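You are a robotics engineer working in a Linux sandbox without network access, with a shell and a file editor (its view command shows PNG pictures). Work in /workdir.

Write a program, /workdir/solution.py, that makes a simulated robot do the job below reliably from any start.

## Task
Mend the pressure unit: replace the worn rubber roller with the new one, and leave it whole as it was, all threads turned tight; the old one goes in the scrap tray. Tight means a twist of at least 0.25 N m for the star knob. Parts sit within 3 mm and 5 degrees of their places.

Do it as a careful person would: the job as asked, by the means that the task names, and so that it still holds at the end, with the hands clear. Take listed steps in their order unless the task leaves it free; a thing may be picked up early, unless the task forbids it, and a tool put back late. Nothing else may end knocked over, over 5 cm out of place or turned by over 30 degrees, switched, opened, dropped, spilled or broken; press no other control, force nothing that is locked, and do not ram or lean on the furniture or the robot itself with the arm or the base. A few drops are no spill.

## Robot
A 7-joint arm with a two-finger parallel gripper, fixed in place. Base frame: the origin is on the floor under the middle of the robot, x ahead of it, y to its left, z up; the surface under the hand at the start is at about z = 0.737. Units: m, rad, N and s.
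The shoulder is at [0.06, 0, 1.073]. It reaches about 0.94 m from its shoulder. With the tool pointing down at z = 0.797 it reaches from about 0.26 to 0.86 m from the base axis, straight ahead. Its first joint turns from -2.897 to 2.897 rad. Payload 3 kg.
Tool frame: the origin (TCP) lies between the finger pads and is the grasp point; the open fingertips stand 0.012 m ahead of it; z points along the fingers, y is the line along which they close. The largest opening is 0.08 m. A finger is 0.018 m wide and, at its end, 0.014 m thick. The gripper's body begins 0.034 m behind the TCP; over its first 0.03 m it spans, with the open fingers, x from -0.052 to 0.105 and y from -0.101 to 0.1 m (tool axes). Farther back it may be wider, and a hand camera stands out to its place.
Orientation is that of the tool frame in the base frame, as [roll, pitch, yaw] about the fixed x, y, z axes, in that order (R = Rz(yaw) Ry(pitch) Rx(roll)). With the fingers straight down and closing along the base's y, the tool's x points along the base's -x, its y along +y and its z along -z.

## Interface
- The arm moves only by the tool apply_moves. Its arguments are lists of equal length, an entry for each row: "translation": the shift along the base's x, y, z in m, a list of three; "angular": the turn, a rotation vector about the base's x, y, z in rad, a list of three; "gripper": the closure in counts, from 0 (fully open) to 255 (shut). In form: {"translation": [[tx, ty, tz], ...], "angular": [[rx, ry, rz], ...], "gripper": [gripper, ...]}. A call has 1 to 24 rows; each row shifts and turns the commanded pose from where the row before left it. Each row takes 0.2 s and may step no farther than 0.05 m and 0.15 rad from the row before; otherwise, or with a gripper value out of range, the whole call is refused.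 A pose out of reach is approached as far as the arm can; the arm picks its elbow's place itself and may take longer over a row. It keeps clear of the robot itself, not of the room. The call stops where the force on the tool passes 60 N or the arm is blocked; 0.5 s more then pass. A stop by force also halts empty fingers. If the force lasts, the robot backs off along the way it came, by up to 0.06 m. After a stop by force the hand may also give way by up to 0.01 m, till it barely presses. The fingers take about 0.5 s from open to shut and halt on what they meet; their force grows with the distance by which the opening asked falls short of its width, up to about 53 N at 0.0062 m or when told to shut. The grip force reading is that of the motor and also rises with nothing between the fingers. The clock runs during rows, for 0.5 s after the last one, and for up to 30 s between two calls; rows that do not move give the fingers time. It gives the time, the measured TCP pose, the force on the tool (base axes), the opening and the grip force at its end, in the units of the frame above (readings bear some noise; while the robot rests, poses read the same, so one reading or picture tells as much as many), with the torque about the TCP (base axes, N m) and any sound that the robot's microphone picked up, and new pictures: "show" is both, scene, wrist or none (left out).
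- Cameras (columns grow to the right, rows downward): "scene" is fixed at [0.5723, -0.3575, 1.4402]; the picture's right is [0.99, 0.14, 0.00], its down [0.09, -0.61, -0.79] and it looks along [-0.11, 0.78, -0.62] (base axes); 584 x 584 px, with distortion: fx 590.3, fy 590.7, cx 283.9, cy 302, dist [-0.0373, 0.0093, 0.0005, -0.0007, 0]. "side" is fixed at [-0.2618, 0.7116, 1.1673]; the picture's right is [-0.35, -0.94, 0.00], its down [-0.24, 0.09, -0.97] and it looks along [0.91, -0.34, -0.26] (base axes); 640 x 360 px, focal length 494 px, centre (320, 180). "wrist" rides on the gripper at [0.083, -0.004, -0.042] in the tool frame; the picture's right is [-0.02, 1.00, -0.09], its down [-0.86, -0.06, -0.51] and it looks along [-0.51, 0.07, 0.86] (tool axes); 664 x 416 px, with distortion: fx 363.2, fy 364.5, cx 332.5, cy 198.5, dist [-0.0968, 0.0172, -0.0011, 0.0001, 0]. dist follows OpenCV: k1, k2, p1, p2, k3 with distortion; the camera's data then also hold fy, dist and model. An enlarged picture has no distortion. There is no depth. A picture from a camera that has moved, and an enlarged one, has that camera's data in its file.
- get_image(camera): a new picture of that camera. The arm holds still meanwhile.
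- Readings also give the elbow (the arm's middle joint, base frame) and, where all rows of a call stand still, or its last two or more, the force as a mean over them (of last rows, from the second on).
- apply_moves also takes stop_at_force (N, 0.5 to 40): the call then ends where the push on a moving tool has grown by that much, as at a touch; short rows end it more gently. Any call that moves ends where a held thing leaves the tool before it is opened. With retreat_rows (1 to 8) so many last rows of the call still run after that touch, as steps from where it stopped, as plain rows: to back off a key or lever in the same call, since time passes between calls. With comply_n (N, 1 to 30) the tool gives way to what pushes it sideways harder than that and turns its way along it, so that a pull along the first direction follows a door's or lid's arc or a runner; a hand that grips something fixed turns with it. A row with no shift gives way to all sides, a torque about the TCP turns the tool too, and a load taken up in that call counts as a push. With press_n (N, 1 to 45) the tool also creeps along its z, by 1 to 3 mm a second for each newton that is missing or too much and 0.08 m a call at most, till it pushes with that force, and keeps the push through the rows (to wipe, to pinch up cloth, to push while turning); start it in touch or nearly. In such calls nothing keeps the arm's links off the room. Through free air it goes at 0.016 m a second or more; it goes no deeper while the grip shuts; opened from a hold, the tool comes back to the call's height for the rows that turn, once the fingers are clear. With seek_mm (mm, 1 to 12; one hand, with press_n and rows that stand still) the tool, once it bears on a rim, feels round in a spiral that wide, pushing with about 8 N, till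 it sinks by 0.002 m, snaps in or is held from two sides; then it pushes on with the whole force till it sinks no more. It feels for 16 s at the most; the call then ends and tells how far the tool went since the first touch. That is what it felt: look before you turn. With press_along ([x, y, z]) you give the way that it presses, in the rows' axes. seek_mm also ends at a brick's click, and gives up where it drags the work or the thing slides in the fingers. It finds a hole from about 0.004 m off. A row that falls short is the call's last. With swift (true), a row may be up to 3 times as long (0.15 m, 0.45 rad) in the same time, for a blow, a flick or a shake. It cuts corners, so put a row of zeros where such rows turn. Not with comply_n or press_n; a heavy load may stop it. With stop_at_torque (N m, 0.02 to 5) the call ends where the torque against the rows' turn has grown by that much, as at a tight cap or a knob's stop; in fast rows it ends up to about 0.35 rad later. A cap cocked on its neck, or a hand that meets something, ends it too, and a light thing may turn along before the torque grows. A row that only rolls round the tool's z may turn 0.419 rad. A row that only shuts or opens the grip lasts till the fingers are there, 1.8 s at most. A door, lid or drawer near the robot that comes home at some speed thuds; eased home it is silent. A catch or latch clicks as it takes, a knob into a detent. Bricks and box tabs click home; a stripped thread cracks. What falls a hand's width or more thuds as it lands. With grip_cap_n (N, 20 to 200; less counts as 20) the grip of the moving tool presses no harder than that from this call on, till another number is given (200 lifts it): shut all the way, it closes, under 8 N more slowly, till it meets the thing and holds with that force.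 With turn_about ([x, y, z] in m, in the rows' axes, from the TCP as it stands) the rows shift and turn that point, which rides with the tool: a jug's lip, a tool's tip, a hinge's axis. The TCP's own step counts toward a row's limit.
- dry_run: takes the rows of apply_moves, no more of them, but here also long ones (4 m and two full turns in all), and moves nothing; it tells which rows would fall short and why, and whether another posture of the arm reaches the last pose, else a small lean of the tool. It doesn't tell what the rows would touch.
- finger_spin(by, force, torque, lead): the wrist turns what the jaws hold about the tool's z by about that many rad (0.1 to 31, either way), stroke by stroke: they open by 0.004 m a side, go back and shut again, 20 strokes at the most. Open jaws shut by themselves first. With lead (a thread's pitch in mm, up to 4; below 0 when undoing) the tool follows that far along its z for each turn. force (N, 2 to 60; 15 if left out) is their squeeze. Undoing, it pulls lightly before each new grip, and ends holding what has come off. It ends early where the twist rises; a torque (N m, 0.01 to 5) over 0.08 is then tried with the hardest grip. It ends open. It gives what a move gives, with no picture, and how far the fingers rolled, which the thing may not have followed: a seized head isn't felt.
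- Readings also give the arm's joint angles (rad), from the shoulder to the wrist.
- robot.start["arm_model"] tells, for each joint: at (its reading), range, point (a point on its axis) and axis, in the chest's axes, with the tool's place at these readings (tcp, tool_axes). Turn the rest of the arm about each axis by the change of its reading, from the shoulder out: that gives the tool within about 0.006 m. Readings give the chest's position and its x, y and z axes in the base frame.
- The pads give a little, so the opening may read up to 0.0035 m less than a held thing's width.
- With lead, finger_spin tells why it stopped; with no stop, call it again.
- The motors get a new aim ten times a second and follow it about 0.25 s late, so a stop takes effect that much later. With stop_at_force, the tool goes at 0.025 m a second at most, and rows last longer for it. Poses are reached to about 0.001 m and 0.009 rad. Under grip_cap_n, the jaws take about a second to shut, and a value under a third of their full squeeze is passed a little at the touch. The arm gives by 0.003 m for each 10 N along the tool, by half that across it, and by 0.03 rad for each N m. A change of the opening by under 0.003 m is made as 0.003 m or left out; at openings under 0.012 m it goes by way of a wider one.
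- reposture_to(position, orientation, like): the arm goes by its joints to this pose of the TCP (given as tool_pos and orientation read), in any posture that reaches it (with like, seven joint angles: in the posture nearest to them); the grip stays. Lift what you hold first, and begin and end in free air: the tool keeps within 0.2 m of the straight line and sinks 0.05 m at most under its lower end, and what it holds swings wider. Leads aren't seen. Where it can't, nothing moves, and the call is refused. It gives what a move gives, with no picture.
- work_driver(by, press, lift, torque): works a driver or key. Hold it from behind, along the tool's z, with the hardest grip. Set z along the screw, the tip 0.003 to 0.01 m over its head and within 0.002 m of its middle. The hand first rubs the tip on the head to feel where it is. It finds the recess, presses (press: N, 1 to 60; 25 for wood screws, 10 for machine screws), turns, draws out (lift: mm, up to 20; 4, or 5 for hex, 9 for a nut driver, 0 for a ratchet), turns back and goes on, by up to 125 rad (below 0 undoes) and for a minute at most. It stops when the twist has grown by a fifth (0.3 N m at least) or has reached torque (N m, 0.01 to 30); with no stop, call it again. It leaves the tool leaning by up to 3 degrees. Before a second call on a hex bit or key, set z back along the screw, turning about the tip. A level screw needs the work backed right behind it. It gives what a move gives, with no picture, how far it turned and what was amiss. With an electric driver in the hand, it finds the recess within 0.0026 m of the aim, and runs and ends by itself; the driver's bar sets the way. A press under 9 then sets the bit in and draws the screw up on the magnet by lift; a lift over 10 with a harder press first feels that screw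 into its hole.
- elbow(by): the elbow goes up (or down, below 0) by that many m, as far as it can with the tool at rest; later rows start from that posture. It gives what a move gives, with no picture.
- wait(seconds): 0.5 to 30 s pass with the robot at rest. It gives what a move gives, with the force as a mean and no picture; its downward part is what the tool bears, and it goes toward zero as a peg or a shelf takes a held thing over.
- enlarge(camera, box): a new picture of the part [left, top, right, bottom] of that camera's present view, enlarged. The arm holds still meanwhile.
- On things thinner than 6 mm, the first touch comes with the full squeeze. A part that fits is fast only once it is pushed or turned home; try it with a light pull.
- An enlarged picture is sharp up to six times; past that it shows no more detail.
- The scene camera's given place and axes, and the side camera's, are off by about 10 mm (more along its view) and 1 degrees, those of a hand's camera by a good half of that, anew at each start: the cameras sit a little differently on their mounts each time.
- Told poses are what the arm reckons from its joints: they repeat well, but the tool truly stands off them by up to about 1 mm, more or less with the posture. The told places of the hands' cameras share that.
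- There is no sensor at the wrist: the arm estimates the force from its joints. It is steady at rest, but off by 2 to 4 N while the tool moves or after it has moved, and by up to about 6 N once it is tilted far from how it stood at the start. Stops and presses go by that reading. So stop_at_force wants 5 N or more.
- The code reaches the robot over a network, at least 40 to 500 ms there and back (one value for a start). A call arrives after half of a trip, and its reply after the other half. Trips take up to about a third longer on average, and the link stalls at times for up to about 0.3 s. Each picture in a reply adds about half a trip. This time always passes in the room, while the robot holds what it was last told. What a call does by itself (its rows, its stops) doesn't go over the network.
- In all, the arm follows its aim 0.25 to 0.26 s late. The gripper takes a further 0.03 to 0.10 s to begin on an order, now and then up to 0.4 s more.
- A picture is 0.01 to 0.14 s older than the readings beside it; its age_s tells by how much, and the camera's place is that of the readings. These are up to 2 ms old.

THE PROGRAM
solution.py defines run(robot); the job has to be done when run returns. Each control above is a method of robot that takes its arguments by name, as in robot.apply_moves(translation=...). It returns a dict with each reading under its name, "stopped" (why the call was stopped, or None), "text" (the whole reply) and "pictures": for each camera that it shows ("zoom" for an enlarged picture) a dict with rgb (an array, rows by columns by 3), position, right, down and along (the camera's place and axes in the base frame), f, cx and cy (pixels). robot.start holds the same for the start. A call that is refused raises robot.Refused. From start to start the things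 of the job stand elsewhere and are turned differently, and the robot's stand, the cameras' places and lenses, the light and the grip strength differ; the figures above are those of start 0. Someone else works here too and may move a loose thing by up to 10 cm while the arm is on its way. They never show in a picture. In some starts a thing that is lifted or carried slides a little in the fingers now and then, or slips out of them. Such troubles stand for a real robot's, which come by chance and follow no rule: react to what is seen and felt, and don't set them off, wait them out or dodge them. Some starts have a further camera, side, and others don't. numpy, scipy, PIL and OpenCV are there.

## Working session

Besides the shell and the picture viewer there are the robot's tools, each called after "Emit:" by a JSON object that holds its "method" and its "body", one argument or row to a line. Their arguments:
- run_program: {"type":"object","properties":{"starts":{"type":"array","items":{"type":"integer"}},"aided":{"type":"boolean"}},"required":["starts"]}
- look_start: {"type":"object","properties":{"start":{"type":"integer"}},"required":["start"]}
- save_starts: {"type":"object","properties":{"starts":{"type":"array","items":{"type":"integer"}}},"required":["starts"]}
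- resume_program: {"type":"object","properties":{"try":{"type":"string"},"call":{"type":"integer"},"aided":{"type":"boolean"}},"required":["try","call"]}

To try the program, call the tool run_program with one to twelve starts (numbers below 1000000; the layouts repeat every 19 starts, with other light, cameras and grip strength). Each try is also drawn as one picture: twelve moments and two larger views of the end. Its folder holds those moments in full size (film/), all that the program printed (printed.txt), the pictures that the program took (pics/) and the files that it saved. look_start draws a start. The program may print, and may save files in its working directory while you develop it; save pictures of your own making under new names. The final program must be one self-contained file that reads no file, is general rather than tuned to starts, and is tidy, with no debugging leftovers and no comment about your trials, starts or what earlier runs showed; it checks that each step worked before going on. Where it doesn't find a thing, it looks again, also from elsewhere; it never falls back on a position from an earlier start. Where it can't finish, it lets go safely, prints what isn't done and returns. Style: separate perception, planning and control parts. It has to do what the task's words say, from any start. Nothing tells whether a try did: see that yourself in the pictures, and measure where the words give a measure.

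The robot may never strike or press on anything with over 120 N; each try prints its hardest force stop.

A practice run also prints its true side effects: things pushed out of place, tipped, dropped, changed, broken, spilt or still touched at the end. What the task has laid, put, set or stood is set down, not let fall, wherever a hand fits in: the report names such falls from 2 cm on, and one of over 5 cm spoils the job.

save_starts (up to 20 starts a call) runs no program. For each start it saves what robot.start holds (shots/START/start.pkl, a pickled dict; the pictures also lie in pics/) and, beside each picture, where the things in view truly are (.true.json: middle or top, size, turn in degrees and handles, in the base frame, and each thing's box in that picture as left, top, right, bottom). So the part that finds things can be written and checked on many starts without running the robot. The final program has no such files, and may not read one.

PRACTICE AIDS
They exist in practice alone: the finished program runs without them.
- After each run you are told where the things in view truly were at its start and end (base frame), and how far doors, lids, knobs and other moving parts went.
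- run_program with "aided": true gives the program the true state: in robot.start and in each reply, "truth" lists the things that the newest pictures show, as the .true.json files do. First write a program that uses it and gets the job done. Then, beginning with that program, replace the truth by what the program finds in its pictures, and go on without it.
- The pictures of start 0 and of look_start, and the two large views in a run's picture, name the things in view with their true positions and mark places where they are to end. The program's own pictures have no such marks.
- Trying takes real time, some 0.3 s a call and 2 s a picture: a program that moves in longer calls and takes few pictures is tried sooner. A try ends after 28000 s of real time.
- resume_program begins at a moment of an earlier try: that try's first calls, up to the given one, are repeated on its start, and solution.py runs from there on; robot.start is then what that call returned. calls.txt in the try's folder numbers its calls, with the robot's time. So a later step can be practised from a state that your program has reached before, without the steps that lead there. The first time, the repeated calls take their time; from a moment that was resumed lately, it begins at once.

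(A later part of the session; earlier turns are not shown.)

```bash
cd /workdir && cat src/d_view.py
```

```text
# ====================================================================== perception

def vivid(colours):
    """The same brightness with twice the colour contrast."""
    return 2 * colours - colours.mean(-1, keepdims=True)


class View:
    """A picture with its camera model. `cover` holds bodies that block the sight, such as the hand."""

    def __init__(self, picture, mount=ORIGIN, cover=(), neutral=None):
        axes = np.column_stack([picture[key] for key in ("right", "down", "along")])
        self.told = Pose(np.array(picture["position"], float), spin(spin_of(axes)))
        self.pose = self.told @ mount
        self.cover = list(cover)
        self.focal = np.array([picture["f"], picture.get("fy", picture["f"])])
        self.centre = np.array([picture["cx"], picture["cy"]]) - 0.5
        self.distortion = np.array(picture.get("dist", np.zeros(5)), float)
        self.rgb = picture["rgb"]
        self.light = cv2.GaussianBlur(self.rgb.astype(np.float32), (0, 0), 0.7) + 25
        self.log = np.log(self.light)
        self.tone = vivid(self.log)
        self.middle_tone = np.median(self.log[::4, ::4], axis=(0, 1))
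        self.neutral = self.middle_tone if neutral is None else neutral

    def project(self, points, pose=None):
        local = (pose or self.pose).inward(points)
        x, y = np.moveaxis((local[..., :2] / np.maximum(local[..., 2:], MM)).clip(-1.6, 1.6), -1, 0)
        k1, k2, p1, p2, k3 = self.distortion
        r2 = x * x + y * y
        gain = 1 + r2 * (k1 + r2 * (k2 + r2 * k3))
        bent = [x * gain + 2 * p1 * x * y + p2 * (r2 + 2 * x * x), y * gain + p1 * (r2 + 2 * y * y) + 2 * p2 * x * y]
        return np.stack(bent, -1) * self.focal + self.centre

    def on_plane(self, pixels, z):
        """Where the rays through these pixels meet the level plane at height z."""
        flat = ((np.asarray(pixels, float) - self.centre) / self.focal).reshape(-1, 1, 2)
        flat = cv2.undistortPoints(flat, np.eye(3), self.distortion)[:, 0]
        rays = np.c_[flat, np.ones(len(flat))] @ self.pose.R.T
        return self.pose.p + rays * ((z - self.pose.p[2]) / np.minimum(rays[:, 2:], -0.01))

    def pixel_size(self, point):
        return max(self.pose.inward(point)[2], 0.03) / self.focal[0]

    def frames(self, pixels, margin=3):
        return np.all((pixels > margin) & (pixels < np.array(self.rgb.shape[1::-1]) - 1 - margin), axis=-1)

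    def sees(self, points, others):
        seen = self.frames(self.project(points))
        for body in [*others, *self.cover]:
            seen[seen] = ~body.hides(points[seen], self.pose.p)
        return seen

    def read(self, image, pixels, *layer):
        column, row = np.moveaxis(np.rint(pixels).astype(int), -1, 0)
        return image[(row.clip(0, image.shape[0] - 1), column.clip(0, image.shape[1] - 1), *layer)]

    def outline(self, body, others):
        """The body's visible edge points, their pixels and the edges' normals in the picture."""
        points, tangents = body.outline(self.pose.p)
        seen = self.sees(points, [body, *others])
        pixels = self.project(points[seen])
        along = normalised(self.project(points[seen] + 0.1 * MM * tangents[seen]) - pixels)
        return points[seen], pixels, np.c_[-along[:, 1], along[:, 0]]

    @cached_property
    def slopes(self):
        """How fast the tone changes at each pixel, in eight directions."""
        across, down = (cv2.Sobel(self.tone, cv2.CV_32F, *order) / 8 for order in ((1, 0), (0, 1)))
        angles = (np.arange(8) * np.pi / 8).astype(np.float32)
        return np.dstack([np.linalg.norm(np.cos(a) * across + np.sin(a) * down, axis=2) for a in angles])

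    @cached_property
    def grain(self):
        return float(np.median(self.slopes[::4, ::4]))

    def certainty(self, slope):
        return np.clip((slope - 2 * self.grain) / (0.03 + 2 * self.grain), 0, 1)

    def edges_near(self, pixels, normals, reach):
        """How far along each normal the likeliest edge lies, and how certain it is."""
        steps = np.arange(-reach - 1.5, reach + 1.6, 0.5)
        line = pixels[:, None] + steps[:, None] * normals[:, None]
        aside = np.c_[normals[:, 1], -normals[:, 0]][:, None]
        light = np.mean([cv2.remap(self.light, (line + k * aside).astype(np.float32), None, cv2.INTER_CUBIC,
                                   borderMode=cv2.BORDER_REPLICATE) for k in (-1, 0, 1)], axis=0)
        slope = np.linalg.norm(vivid((light[:, 2:] - light[:, :-2]) / light.mean(1, keepdims=True)), axis=2)
        before, peak, after, steps = slope[:, :-2], slope[:, 1:-1], slope[:, 2:], steps[2:-2]
        merit = ((peak >= before) & (peak > after)) * (np.minimum(peak, 0.15) + 0.1 * peak)
        best = np.arange(len(pixels)), np.argmax(merit * np.exp(-(steps / reach) ** 2), axis=1)
        bend = np.maximum(2 * peak[best] - before[best] - after[best], 1e-6)
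        offsets = steps[best[1]] + np.clip(0.25 * (after[best] - before[best]) / bend, -0.5, 0.5)
        return offsets, self.certainty(peak[best]) * (merit[best] > 0)

    def edge_maps(self, spread):
        """For eight directions, whether such an edge is within `spread` pixels; clutter counts less."""
        maps = self.certainty(self.slopes - np.roll(self.slopes, 4, axis=2))
        maps = cv2.dilate(maps, cv2.getStructuringElement(cv2.MORPH_ELLIPSE, (2 * spread + 1,) * 2))
        return cv2.blur(maps - 0.6 * maps.mean(2, keepdims=True), (spread | 1,) * 2)

    @cached_property
    def busy(self):
        """The pixels that are not part of a smooth surface; small specks don't count."""
        fine, coarse = (cv2.GaussianBlur(self.tone, (0, 0), sigma) for sigma in (1.0, 3.0))
        detail = cv2.GaussianBlur(np.linalg.norm(fine - coarse, axis=2), (0, 0), 1.5)
        rough = detail > 0.003 + 2 * np.percentile(detail, 30)
        _, patches, stats, _ = cv2.connectedComponentsWithStats(rough.astype(np.uint8))
        return (rough & (stats[:, 2:4].max(1) >= 16)[patches]).astype(np.uint8)

    def coloured(self, colour):
        """The pixels of this colour, judged against the table's tone, `neutral`."""
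        exposure = np.mean(self.middle_tone - self.neutral)
        red, green, blue = np.moveaxis(self.log - self.neutral - exposure, -1, 0)
        masks = {"red": red - green > 0.25, "blue": blue - red > 0.35, "dark": green < -0.25}
        return masks.get(colour, np.ones(red.shape, bool)).astype(np.uint8)


def freedoms(shifts=(), turns=(), growth=0.0):
    """The ways in which a body may change, as columns of (shift, turn, growth); length is likely size."""
    ways = [[*shift, 0, 0, 0, 0] for shift in shifts] + [[0, 0, 0, *turn, 0] for turn in turns]
    return np.array(ways + [[0] * 6 + [growth]]).T


SLIDING = freedoms([0.01 * X, 0.01 * Y], [0.1 * Z])
FLOATING = freedoms([0.01 * X, 0.01 * Y, 1.5 * MM * Z], [0.1 * Z])
SLIDING_AND_SIZE = freedoms([0.01 * X, 0.01 * Y], [0.1 * Z], 0.03)
ANY_WAY = freedoms(0.01 * np.eye(3), 0.05 * np.eye(3))
TUMBLING = freedoms(0.02 * np.eye(3), 0.4 * np.eye(3))


def changed(body, change):
    return Body(body.shape, body.pose.turned(change[3:6]).shifted(change[:3]), body.scale * (1 + change[6]))


def edge_equations(view, body, others, reach):
    """Offsets from the outline to the picture's edges, their weights, and how body and camera act on them."""
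    points, pixels, normals = view.outline(body, others)
    if len(points) == 0:
        return np.zeros(0), np.zeros(0), np.zeros((0, 7)), np.zeros((0, 6))
    pull = np.stack([np.sum((view.project(points + 1e-5 * axis) - pixels) * normals, 1) / 1e-5 for axis in (X, Y, Z)], 1)
    lever = points - body.pose.p
    by_body = np.c_[pull, np.cross(lever, pull), np.sum(lever * pull, 1)]
    by_camera = -np.c_[pull @ view.pose.R, np.cross(points - view.pose.p, pull) @ view.pose.R]
    return *view.edges_near(pixels, normals, reach), by_body, by_camera


def robust_step(effects, offsets, weights, reach, so_far):
    """The step that best explains the offsets, heedless of outliers, with a weak pull back to the start."""
    step = np.zeros(len(so_far))
    for round_ in range(8):
        tolerance = max(0.4, 0.6 * reach * 0.7 ** round_)
        trust = weights / (1 + ((offsets - effects @ step) / tolerance) ** 2) ** 2
        step = np.linalg.solve(effects.T @ (effects * trust[:, None]) + 4 * np.eye(len(step)),
                               effects.T @ (trust * offsets) - 4 * so_far)
    return step


def joint_equations(views, body, others, reach):
    return map(np.concatenate, zip(*(edge_equations(view, body, others, reach) for view in views)))


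def fit(views, body, ways, others=(), reaches=(8, 5, 3, 2)):
    """The body, changed in the given ways till its outline lies on the edges in the pictures."""
    total = np.zeros(ways.shape[1])
    for reach in reaches:
        offsets, weights, by_body, _ = joint_equations(views, body, others, reach)
        step = robust_step(by_body @ ways, offsets, weights, reach, total)
        body, total = changed(body, ways @ step), total + step
    return body


def support(view, body, others=()):
    """The share of the body's outline that lies on edges of the picture; its worst direction counts half."""
    _, pixels, normals = view.outline(body, others)
    if len(pixels) < 20:
        return 0.0
    tolerance = float(np.clip(0.5 * MM / view.pixel_size(body.middle), 1.2, 2.5))
    offsets, weights = view.edges_near(pixels, normals, 3)
    edges = pixels + offsets[:, None] * normals
    aligned = view.read(view.slopes, edges, direction_of(normals)) > 0.8 * view.read(view.slopes, edges).max(1)
    hits = weights * aligned * (np.abs(offsets) < tolerance)
    facing = (normals @ circle(1, 16)[:8].T) ** 4 + 1e-3
    return float(hits.mean() + np.min(hits @ facing / facing.sum(0))) / 2


def visible_share(view, body, others=()):
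    """How much of the body's outline is in the picture and not behind other things."""
    points = body.outline(view.pose.p)[0]
    return float(view.sees(points, others).mean())


def ranked(view, bodies, others=()):
    """The bodies as (support, body), the best first."""
    return sorted(((support(view, body, others), body) for body in bodies), key=lambda entry: -entry[0])


def direction_of(normals):
    return np.rint(np.arctan2(normals[:, 1], normals[:, 0]) * 8 / np.pi).astype(int) % 8


def colour_share(view, body, colour, others=()):
    """The share of the body's visible surface that shows this colour."""
    points = body.skin + 4 * MM * normalised(body.middle - body.skin)
    points = points[view.sees(points, others)]
    return float(view.read(view.coloured(colour), view.project(points)).mean()) if len(points) else 0.0


def likely_places(view, body, radius, symmetry, others, admits, count=5):
    """The body, slid by up to `radius` and turned, at the places where its outline best matches edges."""
    pixel = view.pixel_size(body.middle)
    stride = max(min(body.size / 25, 0.01), 2.5 * pixel)
    maps = view.edge_maps(int(np.clip(round(0.7 * stride / pixel), 2, 15)))
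    ticks = np.arange(-radius, radius + stride, stride)
    shifts = np.array([(x, y, 0) for x in ticks for y in ticks if np.hypot(x, y) <= radius])
    shifts = shifts[view.frames(view.project(body.middle + shifts)) & admits(body.middle + shifts)]
    if len(shifts) == 0:
        return []
    tiles = np.unique(np.round(shifts / (0.25 * pixel * view.focal[0])), axis=0, return_inverse=True)[1].ravel()
    yaws = np.linspace(-symmetry / 2, symmetry / 2, max(1, round(symmetry * body.size / 2 / stride)), endpoint=False)
    found = []
    for tile, yaw in product(range(tiles.max() + 1), yaws):
        nearby = shifts[tiles == tile]
        trial = body.at(body.pose.turned(yaw * Z, body.middle).shifted(nearby.mean(0)))
        points, _, normals = view.outline(trial, ())
        if len(points) >= 20:
            few = slice(None, None, len(points) // 120 + 1)
            pixels = view.project(points[few] + (nearby - nearby.mean(0))[:, None])
            scores = np.mean(view.read(maps, pixels, direction_of(normals[few])) * view.frames(pixels), axis=1)
            trial = trial.at(trial.pose.shifted(nearby[scores.argmax()] - nearby.mean(0)))
            found.append((scores.max(), trial))
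    places = []
    for _, trial in sorted(found, key=lambda entry: -entry[0]):
        distinct = all(np.abs(trial.corners - place.corners).max() > 3 * stride for place in places)
        if distinct and all(other.distance(trial.middle[None])[0] > 0 for other in others):
            places.append(trial)
        if len(places) == count:
            break
    return places


def search(view, body, radius, symmetry, others=(), ways=SLIDING, admits=lambda middles: True):
    """Fitted candidates for the body within `radius` of where it is, as (support, body), the best first."""
    reach = int(np.clip(min(body.size / 25, 0.01) / view.pixel_size(body.middle), 5, 24))
    fitted = [fit([view], place, ways, others, (reach, reach, reach // 2 + 2, 4, 3, 2))
              for place in likely_places(view, body, radius, symmetry, others, admits)]
    return ranked(view, fitted, others)


def triangulate(view, second, body, others):
    """A body found in one view, placed along the line of sight by a second one; gives (support, body)."""
    maps, sight = second.edge_maps(3), normalised(body.middle - view.pose.p)

    def match(trial):
        _, pixels, normals = second.outline(trial, others)
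        return second.read(maps, pixels, direction_of(normals)).sum()

    body = max((body.at(body.pose.shifted(step * sight)) for step in np.arange(-0.048, 0.05, 0.004)), key=match)
    body = fit([view, second], body, TUMBLING, others, (16, 12, 8, 5, 3, 2) if body.size > 0.1 else (6, 5, 4, 3, 2, 2))
    return min(support(view, body, others), support(second, body, others)), body
```

```bash
cd /workdir && cat src/e_world.py
```

```text
def calibrate(views, sightings, unit):
    """The wrist camera's true seat and the unit's pose and size, from its sighting in each view."""
    ways = freedoms(0.02 * np.eye(3), [0.1 * Z], 0.05)
    leeway = np.array([0.01] * 3 + [0.02] * 3)

    def moved(mount, by):
        return mount @ Pose((leeway * by)[:3], spin((leeway * by)[3:]))

    def misses(x):
        mount, skin = moved(ORIGIN, x[5:]), changed(unit, ways @ x[:5]).skin[::20]
        errors = [x]
        for view, sighting in zip(views, sightings):
            pixels = view.project(sighting.skin[::20])
            errors.append((view.project(skin, view.told @ mount) - pixels)[view.frames(pixels)].ravel())
        return np.concatenate(errors)

    total = least_squares(misses, np.zeros(11), loss="soft_l1").x
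    unit, mount = changed(unit, ways @ total[:5]), moved(ORIGIN, total[5:])
    for reach in (6, 4, 3, 2, 2):
        for view in views:
            view.pose = view.told @ mount
        offsets, weights, by_body, by_camera = joint_equations(views, unit, (), reach)
        step = robust_step(np.c_[by_body @ ways, by_camera * leeway], offsets, weights, reach, total)
        unit, mount, total = changed(unit, ways @ step[:5]), moved(mount, step[5:]), total + step
    return mount, unit


def find_tray(view, table):
    """The blue tray, if it is in full view: its footprint is what its outline covers at foot and rim alike."""
    mask = cv2.morphologyEx(view.coloured("blue"), cv2.MORPH_OPEN, np.ones((3, 3)))
    mask = cv2.morphologyEx(mask, cv2.MORPH_CLOSE, np.ones((9, 9)))
    contours = cv2.findContours(mask, cv2.RETR_EXTERNAL, cv2.CHAIN_APPROX_SIMPLE)[0]
    for contour in sorted(contours, key=cv2.contourArea, reverse=True):
        if cv2.contourArea(contour) < 400 or not view.frames(contour[:, 0], margin=1).all():
            continue
        foot, rim = (cv2.convexHull((view.on_plane(contour[:, 0], z)[:, :2] / MM).astype(np.float32))
                     for z in (table, table + TRAY_RIM * MM))
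        area, print_ = cv2.intersectConvexConvex(foot, rim)
        if area > 0:
            middle, sides, degrees = cv2.minAreaRect(print_)
            if 75 < min(sides) and max(sides) < 220 and area > 0.85 * np.prod(sides):
                return Body(tray_shape(*sides), Pose(at_height(np.array(middle) * MM, table), spin(np.radians(degrees) * Z)))
    return None


def see_load(view, name, body, tool):
    """The held part as the picture shows it, or None. Between the pads it mostly sinks, but may also pivot."""
    ahead, across, down = tool.R.T
    axis = body.pose.R[:, 2]
    yaws, twist = (np.arange(3) * PARTS[name].symmetry / 3, 0.3) if name in KNOBS else ([0], 0.01)
    for play, pitches, enough in ((0.3 * MM, [0], 0.55), (4 * MM, [0, -0.15, 0.15, -0.3, 0.3], 0.65)):
        ways = freedoms([play * ahead, 2 * MM * across, 4 * MM * down], [0.03 * across, twist * axis])
        starts = [body.at(body.pose.turned(yaw * axis).turned(pitch * across, tool.p).shifted(sunk * down))
                  for sunk, pitch, yaw in product((0, 4 * MM, -4 * MM, 8 * MM), pitches, yaws)]
        quality, seen = ranked(view, [fit([view], start, ways, (), (16, 12, 8, 5, 3, 2)) for start in starts])[0]
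        if quality > enough:
            return seen
    return None


def bare_table(view, around):
    """The pixels of the smooth, unbroken surface on which most of the points `around` lie."""
    _, regions = cv2.connectedComponents(cv2.erode(1 - view.busy, np.ones((9, 9))))
    pixels = view.project(around)
    votes = np.bincount(view.read(regions, pixels[view.frames(pixels)]), minlength=2)[1:]
    return np.isin(regions, 1 + np.flatnonzero(votes > max(0.15 * votes.sum(), 5)))


class World:
    """What is known: where the things are, which parts are on the unit and where the table is bare."""

    SURE = 0.55

    def __init__(self):
        self.table = 0.74
        self.axle = AXLES[0]
        self.fitted = frozenset(PARTS) - {NEW}
        self.things = {}
        self.lost = set()
        self.bare_views = []

    @property
    def unit(self):
        return self.things[UNIT]

    @property
    def mm(self):
        """The true length of a nominal millimetre."""
        return MM * self.unit.scale

    def set_fitted(self, fitted):
        self.fitted = frozenset(fitted)
        self.things[UNIT] = replace(self.unit, shape=unit_shape(self.axle, self.fitted))

    def remove(self, name):
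        """Note that a part is neither on the unit nor on the table."""
        self.set_fitted(self.fitted - {name})
        self.things.pop(name, None)
        self.lost.discard(name)

    def add(self, name):
        """Note that a part is on the unit."""
        self.remove(name)
        self.set_fitted(self.fitted | {name})

    def lose(self, name, body):
        """Note that a part was last known as this body and has to be searched for."""
        self.remove(name)
        self.things[name] = body
        self.lost.add(name)

    def seated(self, name):
        seat = Pose(seat_place(name, self.axle) * self.mm, np.eye(3))
        return Body(PARTS[name].shape, self.unit.pose @ seat, self.unit.scale)

    def body(self, name):
        return self.seated(name) if name in self.fitted else self.things[name]

    def besides(self, name=None):
        """All bodies but this one."""
        things = dict(self.things)
        if name in self.fitted:
            things[UNIT] = replace(self.unit, shape=unit_shape(self.axle, self.fitted - {name}))
        return [body for other, body in things.items() if other != name]

    def spot_unit(self, view, near, radius):
        """The whole unit in a picture whose camera is only roughly known, either way round, or None."""
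        model = Body(unit_shape(self.axle, self.fitted), Pose(at_height(near, self.table), np.eye(3)), 0.96)
        found = search(view, model, radius, np.pi, ways=SLIDING_AND_SIZE)
        return found[0][1] if found and found[0][0] > self.SURE else None

    def read_build(self, views):
        """Settle which way round the unit stands and on which axle its rubber roller is."""
        def build(turn, axle):
            return Body(unit_shape(axle, self.fitted), self.unit.pose.turned(turn * Z), self.unit.scale)

        scores = {option: sum(support(view, build(*option)) for view in views) for option in product((0, np.pi), AXLES)}
        turn, self.axle = max(scores, key=scores.get)
        self.things[UNIT] = build(turn, self.axle)
        return scores

    def note_bare(self, view):
        ring = [self.unit.pose.outward([x, side * 0.09, 0]) for x in np.arange(-0.3, 0.3, 0.01) for side in (-1, 1)]
        ring = np.array(ring)[view.sees(np.array(ring), self.besides())]
        self.bare_views.append((view, bare_table(view, ring)))

    def is_table(self, points):
        """Which points were seen as bare table or lie right by a thing that stands on it."""
        known = [body.distance(points) < 0.05 for body in self.besides(LEAFLET)]
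        for view, mask in self.bare_views:
            pixels = view.project(points)
            known.append(view.frames(pixels) & view.read(mask, pixels))
        return np.any(known, axis=0)

    def near_table(self, points):
        """Which points lie over the stretch of table that has been seen, or just beyond it."""
        grid = self.unit.pose.outward([(x, y, 0) for x in np.arange(-0.8, 0.8, 0.04) for y in np.arange(-0.5, 0.5, 0.04)])
        sides = ConvexHull(grid[self.is_table(grid), :2]).equations
        return (points[:, :2] @ sides[:, :2].T + sides[:, 2]).max(1) < 0.06

    def in_tray(self, name):
        if name not in self.things:
            return False
        tray = self.things[TRAY]
        limits = at_height(tray.shape.corners.max(0), TRAY_RIM * MM + 5 * MM)
        return bool(np.all(np.abs(tray.pose.inward(self.things[name].middle)) < limits))

    def convincing(self, name, view, quality, body, enough=SURE):
        colour = PARTS[name].colour if name in PARTS else "any"
        return quality > enough and colour_share(view, body, colour, self.besides(name)) > 0.4

    def follow(self, name, view):
        """Refine a thing's pose from where it is believed to be; tells whether it was there."""
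        before, others = self.things[name], self.besides(name)
        if name == TRAY:
            return colour_share(view, before, "blue", others) > 0.8
        fits = [fit([view], before, FLOATING, others, reaches) for reaches in ((4, 3, 2), (14, 10, 6, 3, 2))]
        quality, found = ranked(view, fits, others)[0]
        there = self.convincing(name, view, quality, found, 0.42 if norm(found.middle - before.middle) < 3 * MM else self.SURE)
        if there:
            self.things[name] = found.resting_on(before.foot)
        return there

    def candidates(self, name, view, model, radius, symmetry, ways, admits):
        """Places where the picture may show this thing, lying like the model; as (support, body), the best first."""
        colour, others = PARTS[name].colour if name in PARTS else "any", self.besides(name)
        blur = np.ones((int(min(np.ptp(model.shape.corners[:, 1]), 0.06) / view.pixel_size(model.middle)) | 1,) * 2)
        mask = cv2.dilate(view.busy, blur) & cv2.morphologyEx(view.coloured(colour), cv2.MORPH_CLOSE, blur)
        found = search(view, model, radius, symmetry, others, ways,
                       lambda middles: (view.read(mask, view.project(middles)) > 0) & admits(middles))
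        return [entry for entry in found if visible_share(view, entry[1], others) > (0.4 if model.size > 0.05 else 0.6)]

    def seek(self, name, view, near, radius):
        """Search the picture for a thing that stands within `radius` of a place; tells whether it was found."""
        if name == TRAY:
            found = find_tray(view, self.table)
        else:
            before = self.things.get(name, self.unit)
            shape, symmetry = (before.shape, np.pi) if name == UNIT else (PARTS[name].shape, PARTS[name].symmetry)
            model = Body(shape, Pose(at_height(near, before.foot), spin(before.pose.yaw * Z)), self.unit.scale)
            found = next((body.resting_on(before.foot)
                          for quality, body in self.candidates(name, view, model, radius, symmetry, FLOATING, self.near_table)
                          if self.convincing(name, view, quality, body) and abs(body.foot - before.foot) < 4 * MM), None)
        if found:
            self.things[name] = found
        return found is not None

    def fallen_candidates(self, name, view, near, radius):
        """Batches of places for a part that has fallen: on its pin, on the table or on other things, any side up."""
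        part, others = PARTS[name], self.besides(name)

        def borne(middles):
            return np.min([other.distance(middles) for other in others], axis=0) < 0.015 + model.size / 2

        yield self.on_pin(name, view, TUMBLING)
        for tip, height in product((0, *part.tips), (0, 0.04, 0.085)):
            model = Body(part.shape, Pose(near, self.unit.pose.R @ spin(tip * X)), self.unit.scale).resting_on(self.table + height)
            symmetry = part.symmetry if tip % np.pi == 0 else 2 * np.pi
            yield self.candidates(name, view, model, radius, symmetry, TUMBLING, borne if height else self.near_table)

    def seek_fallen(self, name, views, near, radius):
        """Search the latest picture for a part that lies anyhow, and confirm it in another; tells whether it was found."""
        *earlier, view = views
        best, found = self.SURE - 0.05, None
        for batch in self.fallen_candidates(name, view, near, radius):
            for (_, guess), second in product([entry for entry in batch[:2] if entry[0] > best - 0.15], earlier):
                quality, body = triangulate(view, second, guess, self.besides(name))
                if body.foot > self.table - 5 * MM and self.convincing(name, view, quality, body, best):
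                    best, found = quality, body
            if best > 0.75:
                break
        if found:
            standing = found.tilt * found.size < 4 * MM and found.foot < self.table + 2.5 * MM
            upright = found.at(Pose(at_height(found.middle, self.table), spin(found.pose.yaw * Z)))
            self.things[name] = upright if standing else found
        return found is not None

    def seek_leaflet(self, views, bearing):
        """Find the leaflet, which faces the robot from behind the unit, so that the hand can keep off it."""
        model = Body(leaflet_shape(), Pose(self.unit.pose.p + 0.2 * level(bearing), spin((bearing - np.pi / 2) * Z)))
        found = [body for view in views for _, body in search(view, model, 0.35, 2.0, [self.unit])]
        scores = [np.mean([support(view, fit([view], body, SLIDING, [self.unit]), [self.unit]) for view in views])
                  for body in found]
        if found and max(scores) > self.SURE:
            self.things[LEAFLET] = found[int(np.argmax(scores))]
        return sorted(scores)[::-1]

    def on_pin(self, name, view, ways):
        """Fits of a part at all heights on its pin, as (support, body), the best first."""
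        part, seated, others = PARTS[name], self.seated(name), self.besides(name)
        heights = np.arange(0, part.entry - part.seat + 1, 4) * self.mm
        yaws = np.arange(3) * part.symmetry / 3 if name in KNOBS else [0]
        return ranked(view, [fit([view], seated.at(seated.pose.shifted(height * Z).turned(yaw * Z)), ways, others, (5, 3, 2))
                             for height, yaw in product(heights, yaws)], others)

    def height_on_pin(self, name, view):
        """How high above its seat the part is seen on its pin, or None if it isn't there."""
        ways = freedoms([0.2 * MM * X, 0.2 * MM * Y, 3 * MM * Z], [(0.002 if PARTS[name].long else 0.3) * Z])
        quality, found = self.on_pin(name, view, ways)[0]
        return found.foot - self.seated(name).foot if self.convincing(name, view, quality, found, 0.45) else None
```

```bash
cd /workdir && cat src/f_plan.py src/g_arm.py
```

```text
# ====================================================================== planning

FINGERTIP = 0.012       # how far the fingers reach beyond the TCP
PLAY = 0.012            # how much wider than a part the fingers open
WIDE_OPEN = 0.08
ALL_ROUND = np.arange(24) * np.pi / 12


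def tool_pose(point, yaw, pitch=0.0):
    """The tool pointing down with its x along `yaw`, then leaned about the line of its fingers."""
    return Pose(np.array(point, float), np.c_[level(yaw), level(yaw - np.pi / 2), -Z] @ spin(pitch * Y))


@lru_cache(maxsize=None)
def finger_shape(opening_mm):
    inner = opening_mm / 2
    finger = block((-10, 10), (inner, inner + 15), (-10, 12)) + block((-11, 11), (inner, inner + 27), (-34, -8))
    return finger + finger.placed(R=spin(np.pi * Z))


class Hand:
    """The hand's shape and what it holds: `load` is the held part as a body in the tool frame."""

    def __init__(self, camera):
        self.camera = camera
        x, y, _ = camera.p / MM
        self.palm = (block((-24, 24), (-102, 102), (-65, -34)) + block((-33, 33), (-106, 106), (-110, -65))
                     + block((-53, -20), (-22, 22), (-92, -46)) + block((-60, 60), (-90, 90), (-220, -110))
                     + block((x - 20, x + 25), (y - 21, y + 21), (-80, -32)) + block((30, x), (-12, 12), (-110, -62)))
        self.holds = self.load = None

    def take(self, name, body, tool):
        """Note a part as held. Closing, the fingers centre it and square it up between them."""
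        pose = tool.inverse() @ body.pose
        axis = normalised(pose.R[:, 2] * [1, 0, 1])
        side = Y * np.sign(pose.R[1, 1]) if PARTS[name].long else normalised(np.cross(axis, pose.R[:, 0]))
        self.holds, self.load = name, body.at(Pose(pose.p * [1, 0, 1], np.c_[np.cross(side, axis), side, axis]))

    def bodies(self, pose, opening):
        bodies = [Body(self.palm, pose), Body(finger_shape(round(opening / MM)), pose)]
        return bodies + [self.load.at(pose @ self.load.pose)] if self.load else bodies


class Reach:
    """Which tool poses the arm can take."""

    def __init__(self, start):
        model = start["arm_model"]
        joints = np.array(model["point"])
        self.shoulder = np.array(start["chest position"]) + joints[1]
        self.span = norm(joints[3] - joints[1]) + norm(joints[5] - joints[3]) - 0.012
        to_tool, axis = np.array(model["tcp"]) - joints[5], np.array(model["axis"][6])
        self.hand_length, self.hand_offset = to_tool @ axis, norm(np.cross(to_tool, axis))
        self.least_twist, self.most_twist = model["range"][6] + np.array([0.5, -0.5])
        self.middle_twist = (self.least_twist + self.most_twist) / 2

    def bearing(self, point):
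        return heading(point - self.shoulder)

    def twist(self, pose):
        """About the angle of the last joint; it is zero with the tool's x toward the shoulder."""
        return self.middle_twist + wrap(self.bearing(pose.p) + np.pi - pose.yaw - self.middle_twist)

    def yaw_for(self, point, twist):
        return self.bearing(point) + np.pi - twist

    def spare(self, pose):
        """How much farther the arm could stretch."""
        x, y, z = pose.inward(self.shoulder)
        return self.span - np.hypot(np.hypot(x, y) - self.hand_offset, z + self.hand_length)

    def allows(self, pose):
        return (self.spare(pose) >= 0 and norm((pose.p - self.shoulder)[:2]) > 0.28
                and self.least_twist <= self.twist(pose) <= self.most_twist)

    def leaned(self, pose):
        """The pose, leaned outward just enough to come within reach."""
        axis = level(self.bearing(pose.p) - np.pi / 2)
        leans = (pose.turned(angle * axis) for angle in np.arange(0, 0.7, 0.02))
        return next((lean for lean in leans if self.spare(lean) >= 0), pose)


class Planner:
    """Chooses grasps, places, viewpoints and routes."""

    def __init__(self, world, hand, reach):
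        self.world, self.hand, self.reach = world, hand, reach

    def room(self, body, obstacles, enough):
        return min([enough] + [body.gap(obstacle, enough) for obstacle in obstacles])

    def opening(self, name):
        return PARTS[name].width * self.world.mm + PLAY

    def strain(self, pose, name):
        """How awkward this pose is for taking or leaving a part; infinite where the hand doesn't fit."""
        lean = np.arccos(np.clip(-pose.R[2, 2], -1, 1))
        if lean > 0.8 or not self.reach.allows(pose):
            return np.inf
        palm, fingers = self.hand.bodies(pose, self.opening(name))[:2]
        rooms = np.array([self.room(body, self.world.besides(name), 0.012) for body in (palm, fingers)])
        if rooms.min() < 1.5 * MM or palm.foot < self.world.table + 4 * MM:
            return np.inf
        return np.sum(1 - rooms / 0.012) + 0.03 * (1 + 10 * lean) * abs(self.reach.twist(pose) + 0.4)

    def easiest(self, name, options):
        """The pose with the least sum of penalty and strain, out of (penalty, pose) pairs."""
        least, best = np.inf, None
        for penalty, pose in sorted(options, key=lambda option: option[0]):
            cost = penalty + self.strain(pose, name) if penalty < least else np.inf
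            if cost < least:
                least, best = cost, pose
        if best is None:
            raise Trouble(f"the hand has no room at the {name}")
        return best

    def grasp(self, name, body):
        """The easiest grasp on a part: along its axis if the hand fits, else as near to that as may be."""
        part, frame, yaws = PARTS[name], body.pose, (0, np.pi)
        if not part.long:
            axis, lying = frame.R[:, 2], np.sin(body.tilt) > 0.5
            side = normalised(np.cross(axis, Z if lying else self.world.unit.pose.R[:, 0]))
            frame, yaws = Pose(frame.p, np.c_[np.cross(side, axis), side, axis]), ALL_ROUND
        options = []
        for yaw, pitch in product(yaws, np.arange(-20, 20) * np.pi / 20):
            pose = frame @ tool_pose(part.grip * self.world.mm * Z, yaw, pitch)
            fingers = Body(finger_shape(round(self.opening(name) / MM)), pose)
            options.append((10 * abs(pitch) + 10 * abs(pose.R[2, 1]),
                            pose.shifted(max(0.0, self.world.table + 2.5 * MM - fingers.foot) * Z)))
        return self.easiest(name, options)

    def holding(self, *places):
        """The easiest tool pose that stands the held part at one of these places, as upright as may be."""
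        name, load = self.hand.holds, self.hand.load
        askew = np.arctan2(load.pose.R[0, 2], -load.pose.R[2, 2])
        slacks = np.linspace(0, askew, 1 + int(abs(askew) / 0.1))
        options = []
        for place, turn, slack in product(places, [0] if PARTS[name].long else ALL_ROUND, slacks):
            tool = place.turned(turn * Z) @ load.pose.inverse()
            tool = self.reach.leaned(tool.turned(-slack * tool.R[:, 1]))
            part = load.at(tool @ load.pose)
            options.append((10 * part.tilt, tool.shifted((place.p[2] - part.foot) * Z)))
        return self.easiest(name, options)

    def parking(self, held):
        """The nearest free place on the table where the held part can be left and taken up again."""
        unit, name = self.world.unit, self.hand.holds
        spots = unit.pose.outward([(x, y, 0) for x in np.arange(-0.5, 0.5, 0.02) for y in np.arange(-0.3, 0.3, 0.02)])
        spots = spots[self.world.is_table(spots)]
        yaw = unit.pose.yaw + np.pi * round(wrap(held.pose.yaw - unit.pose.yaw) / np.pi)
        for margin in (0.08, 0.05, 0.03):
            half = np.ptp(held.shape.corners, axis=0) / 2 + margin
            patch = [(x, y, 0) for x in np.linspace(-half[0], half[0], 25) for y in np.linspace(-half[1], half[1], 15)]
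            for spot in sorted(spots, key=lambda spot: norm(spot - held.pose.p)):
                parked = held.at(Pose(spot, spin(yaw * Z)))
                tools = [parked.pose.turned(turn * Z) @ self.hand.load.pose.inverse()
                         for turn in ([0] if PARTS[name].long else np.arange(8) * np.pi / 4)]
                if (self.reach.spare(tool_pose(spot, 0)) > 0.02
                        and self.room(parked, self.world.besides(), 0.045) >= 0.045
                        and self.world.is_table(parked.pose.outward(patch)).all()
                        and min(self.strain(tool_pose(tool.p, tool.yaw), name) for tool in tools) < 0.07):
                    return parked.pose
        raise Trouble(f"there is no free place for the {name}")

    def scrap_places(self):
        """Places on the tray's floor, from its middle outward."""
        tray = self.world.things[TRAY]
        leeway = (tray.shape.corners.max(0)[:2] - 0.042).clip(0)
        return [tray.pose @ Pose(at_height(leeway * spot, TRAY_WALL * MM), np.eye(3)) for spot in product((0, -1, 1), repeat=2)]

    def raised_clear(self, pose, opening, margin=0.02):
        """The pose, lifted till hand and load are clear of all things."""
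        obstacles = self.world.besides()
        while any(body.foot < self.world.table + 0.045 or self.room(body, obstacles, margin) < margin
                  for body in self.hand.bodies(pose, opening)):
            pose = pose.shifted(5 * MM * Z)
        return pose

    def above(self, body):
        """The tool on top of a body, with the camera on the robot's side."""
        return tool_pose(at_height(body.middle, body.top), self.reach.yaw_for(body.middle, 0))

    def viewpoint(self, target, distance, twist=0.0, pitch=0.0):
        """A tool pose from which the wrist camera looks at the target."""
        tool = tool_pose(target, self.reach.yaw_for(target, twist), pitch)
        tool = tool.shifted(-tool.R @ self.hand.camera.outward(distance * (Z - 0.1 * Y)))
        return self.within_reach(self.raised_clear(tool, WIDE_OPEN, 0.04))

    def within_reach(self, tool):
        outward = level(self.reach.bearing(tool.p))
        while norm((tool.p - self.reach.shoulder)[:2]) < 0.3:
            tool = tool.shifted(0.01 * outward)
        while self.reach.spare(tool) < 0.01:
            tool = tool.shifted(0.01 * normalised(self.reach.shoulder - tool.p))
        return tool

    def close_viewpoint(self, tool, opening, target, obstacles, lens):
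        """A pose near the tool's from which the camera (as in the view `lens`) sees most of the target."""
        points = target.skin[::len(target.skin) // 150 + 1]

        def merit(pose):
            camera = pose @ self.hand.camera
            seen = lens.frames(lens.project(points, camera), margin=15)
            for body in self.hand.bodies(pose, opening)[1:] + obstacles:
                seen &= ~body.hides(points, camera.p)
            return seen.mean() - 2.5 * norm(pose.p - tool.p)

        shifts = product((0, -0.04, 0.04, 0.08), (0, -0.07, 0.07), (0.04, 0.08, 0.13))
        poses = [tool.shifted(spin(tool.yaw * Z) @ shift) for shift in shifts]
        return max((self.raised_clear(self.within_reach(pose), opening) for pose in poses), key=merit)

    def track(self, start, goal):
        """The corners of the way across the table. A load goes round the front of the unit rather than over it."""
        if not self.hand.load:
            return np.array([start.p, goal.p])
        unit = self.world.unit
        ends = unit.pose.inward([start.p, goal.p])
        overhang = np.abs(unit.pose.inward(start.outward(self.hand.load.corners)) - ends[0]).max(0)
        zone = (unit.shape.corners.max(0) * unit.scale + overhang + 0.03)[:2]
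        lane = ends * [1, 0, 1] + np.sign(unit.pose.inward(self.reach.shoulder)[1]) * (zone[1] + 0.01) * Y

        def exposure(corners):
            points, length = along_track(corners, np.linspace(0, 1, 100))
            return length * (1 + 3 * np.all(np.abs(points[:, :2]) < zone, axis=1).mean())

        tracks = [np.array([ends[0], *via, ends[1]]) for via in ([], lane[:1], lane[1:], lane)]
        return unit.pose.outward(min(tracks, key=exposure))

    def route(self, start, goal, opening):
        """Waypoints up, across and down to the goal. A load travels no higher than it has to."""
        turn = wrap(self.reach.bearing(goal.p) - self.reach.bearing(start.p)) + self.reach.twist(start) - self.reach.twist(goal)
        leans = [spin_of(tool_pose(pose.p, pose.yaw).R.T @ pose.R) for pose in (start, goal)]
        height = min(start.p[2], goal.p[2]) if self.hand.load else max(start.p[2], goal.p[2])
        track = self.track(start.lifted_to(height), goal.lifted_to(height))
        count = max(along_track(track, [0])[1] / 0.03, np.hypot(turn, norm(leans[1] - leans[0])) / 0.14)
        shares = np.linspace(0, 1, 2 + int(count))
        steps = [self.raised_clear(tool_pose(point, start.yaw + t * turn) @ ORIGIN.turned((1 - t) * leans[0] + t * leans[1]), opening)
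                 for t, point in zip(shares, along_track(track, shares)[0])]
        heights = [step.p[2] for step in steps]
        return [step.lifted_to(max(heights[max(k - 1, 0):k + 2])) for k, step in enumerate(steps)] + [goal]


# ====================================================================== control

class Arm:
    """Moves the arm and keeps its latest readings; `aim` is the pose that it was last sent to."""

    def __init__(self, robot):
        self.robot = robot
        self.note(robot.start)
        self.aim, self.opening = self.pose, WIDE_OPEN

    def note(self, reply):
        self.reply = reply
        self.pose = Pose(np.array(reply["tool_pos"]), Rotation.from_euler("xyz", reply["orientation"]).as_matrix())
        self.width, self.wrist = reply["gripper_width"], reply["joint angles"][6]
        self.torque = reply["wrist_torque"][2]

    def move(self, *poses, stride=0.04, swing=0.145, rest=0, **options):
        """Go through these poses, then stand for `rest` rows; tells whether the arm was stopped."""
        rows = []
        for before, after in zip((self.aim, *poses), poses):
            shift, turn = after.p - before.p, spin_of(after.R @ before.R.T)
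            count = int(np.ceil(max(norm(shift) / stride, norm(turn) / swing) - 1e-6))
            rows += [np.r_[shift, turn] / max(count, 1)] * count
            self.aim = after
        rows = np.array(rows + [np.zeros(6)] * (rest if rows else max(rest, 1)))
        for batch in np.array_split(rows, -(-len(rows) // 24)):
            closure = int(np.clip(round(255 * (1 - self.opening / WIDE_OPEN)), 0, 255))
            self.note(self.robot.apply_moves(translation=batch[:, :3].tolist(), angular=batch[:, 3:].tolist(),
                                             gripper=[closure] * len(batch), **options))
            if self.reply["stopped"]:
                break
        if self.reply["stopped"] or "press_n" in options or norm(self.pose.p - self.aim.p) > 0.008:
            self.aim = self.pose
        return bool(self.reply["stopped"])

    def settle(self, goal, tolerance=0.3 * MM, lever=0.03):
        """Creep up to the goal till points within `lever` of the tool are that close to their places."""
        if norm(goal.p - self.aim.p) > 1.5 * MM or norm(spin_of(goal.R @ self.aim.R.T)) > 0.015:
            self.move(goal)
        for _ in range(6):
            shift, turn = goal.p - self.pose.p, spin_of(goal.R @ self.pose.R.T)
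            if max(norm(shift * [1, 1, 0.4]), lever * norm(turn * [0.4, 0.4, 1])) < tolerance:
                break
            self.move(self.aim.shifted(0.6 * shift).turned(0.6 * turn))
        self.aim = self.pose

    def rise(self, by, **options):
        return self.move(self.aim.shifted(by * Z), **options)

    def turn(self, angle, rise=0.0, swing=0.4, about=None, **options):
        """Roll about the vertical, counter-clockwise from above, rising as it goes."""
        count = int(np.ceil(abs(angle) / swing))
        axis = -self.aim.R[:, 2] if swing > 0.15 else Z
        steps = [self.aim.turned(t * angle * axis, about).shifted(t * rise * Z) for t in np.arange(1, count + 1) / count]
        return self.move(*steps, swing=swing, **options)

    def wiggle(self, angle, radius=0.7 * MM, **options):
        """Stir the tool round a tiny circle, rocking it about the vertical."""
        phases = np.arange(1, 13) * np.pi / 3
        steps = [self.aim.shifted(radius * level(phase)).turned(angle * np.sin(phase / 2) * Z) for phase in phases]
        return self.move(*steps, self.aim, **options)

    def grip(self, opening, *poses):
        """Set the fingers' opening, going through these poses meanwhile."""
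        self.opening = opening
        self.move(*poses, rest=2)

    def picture(self):
        self.move(rest=1, show="wrist")
        return self.reply["pictures"]["wrist"]
```

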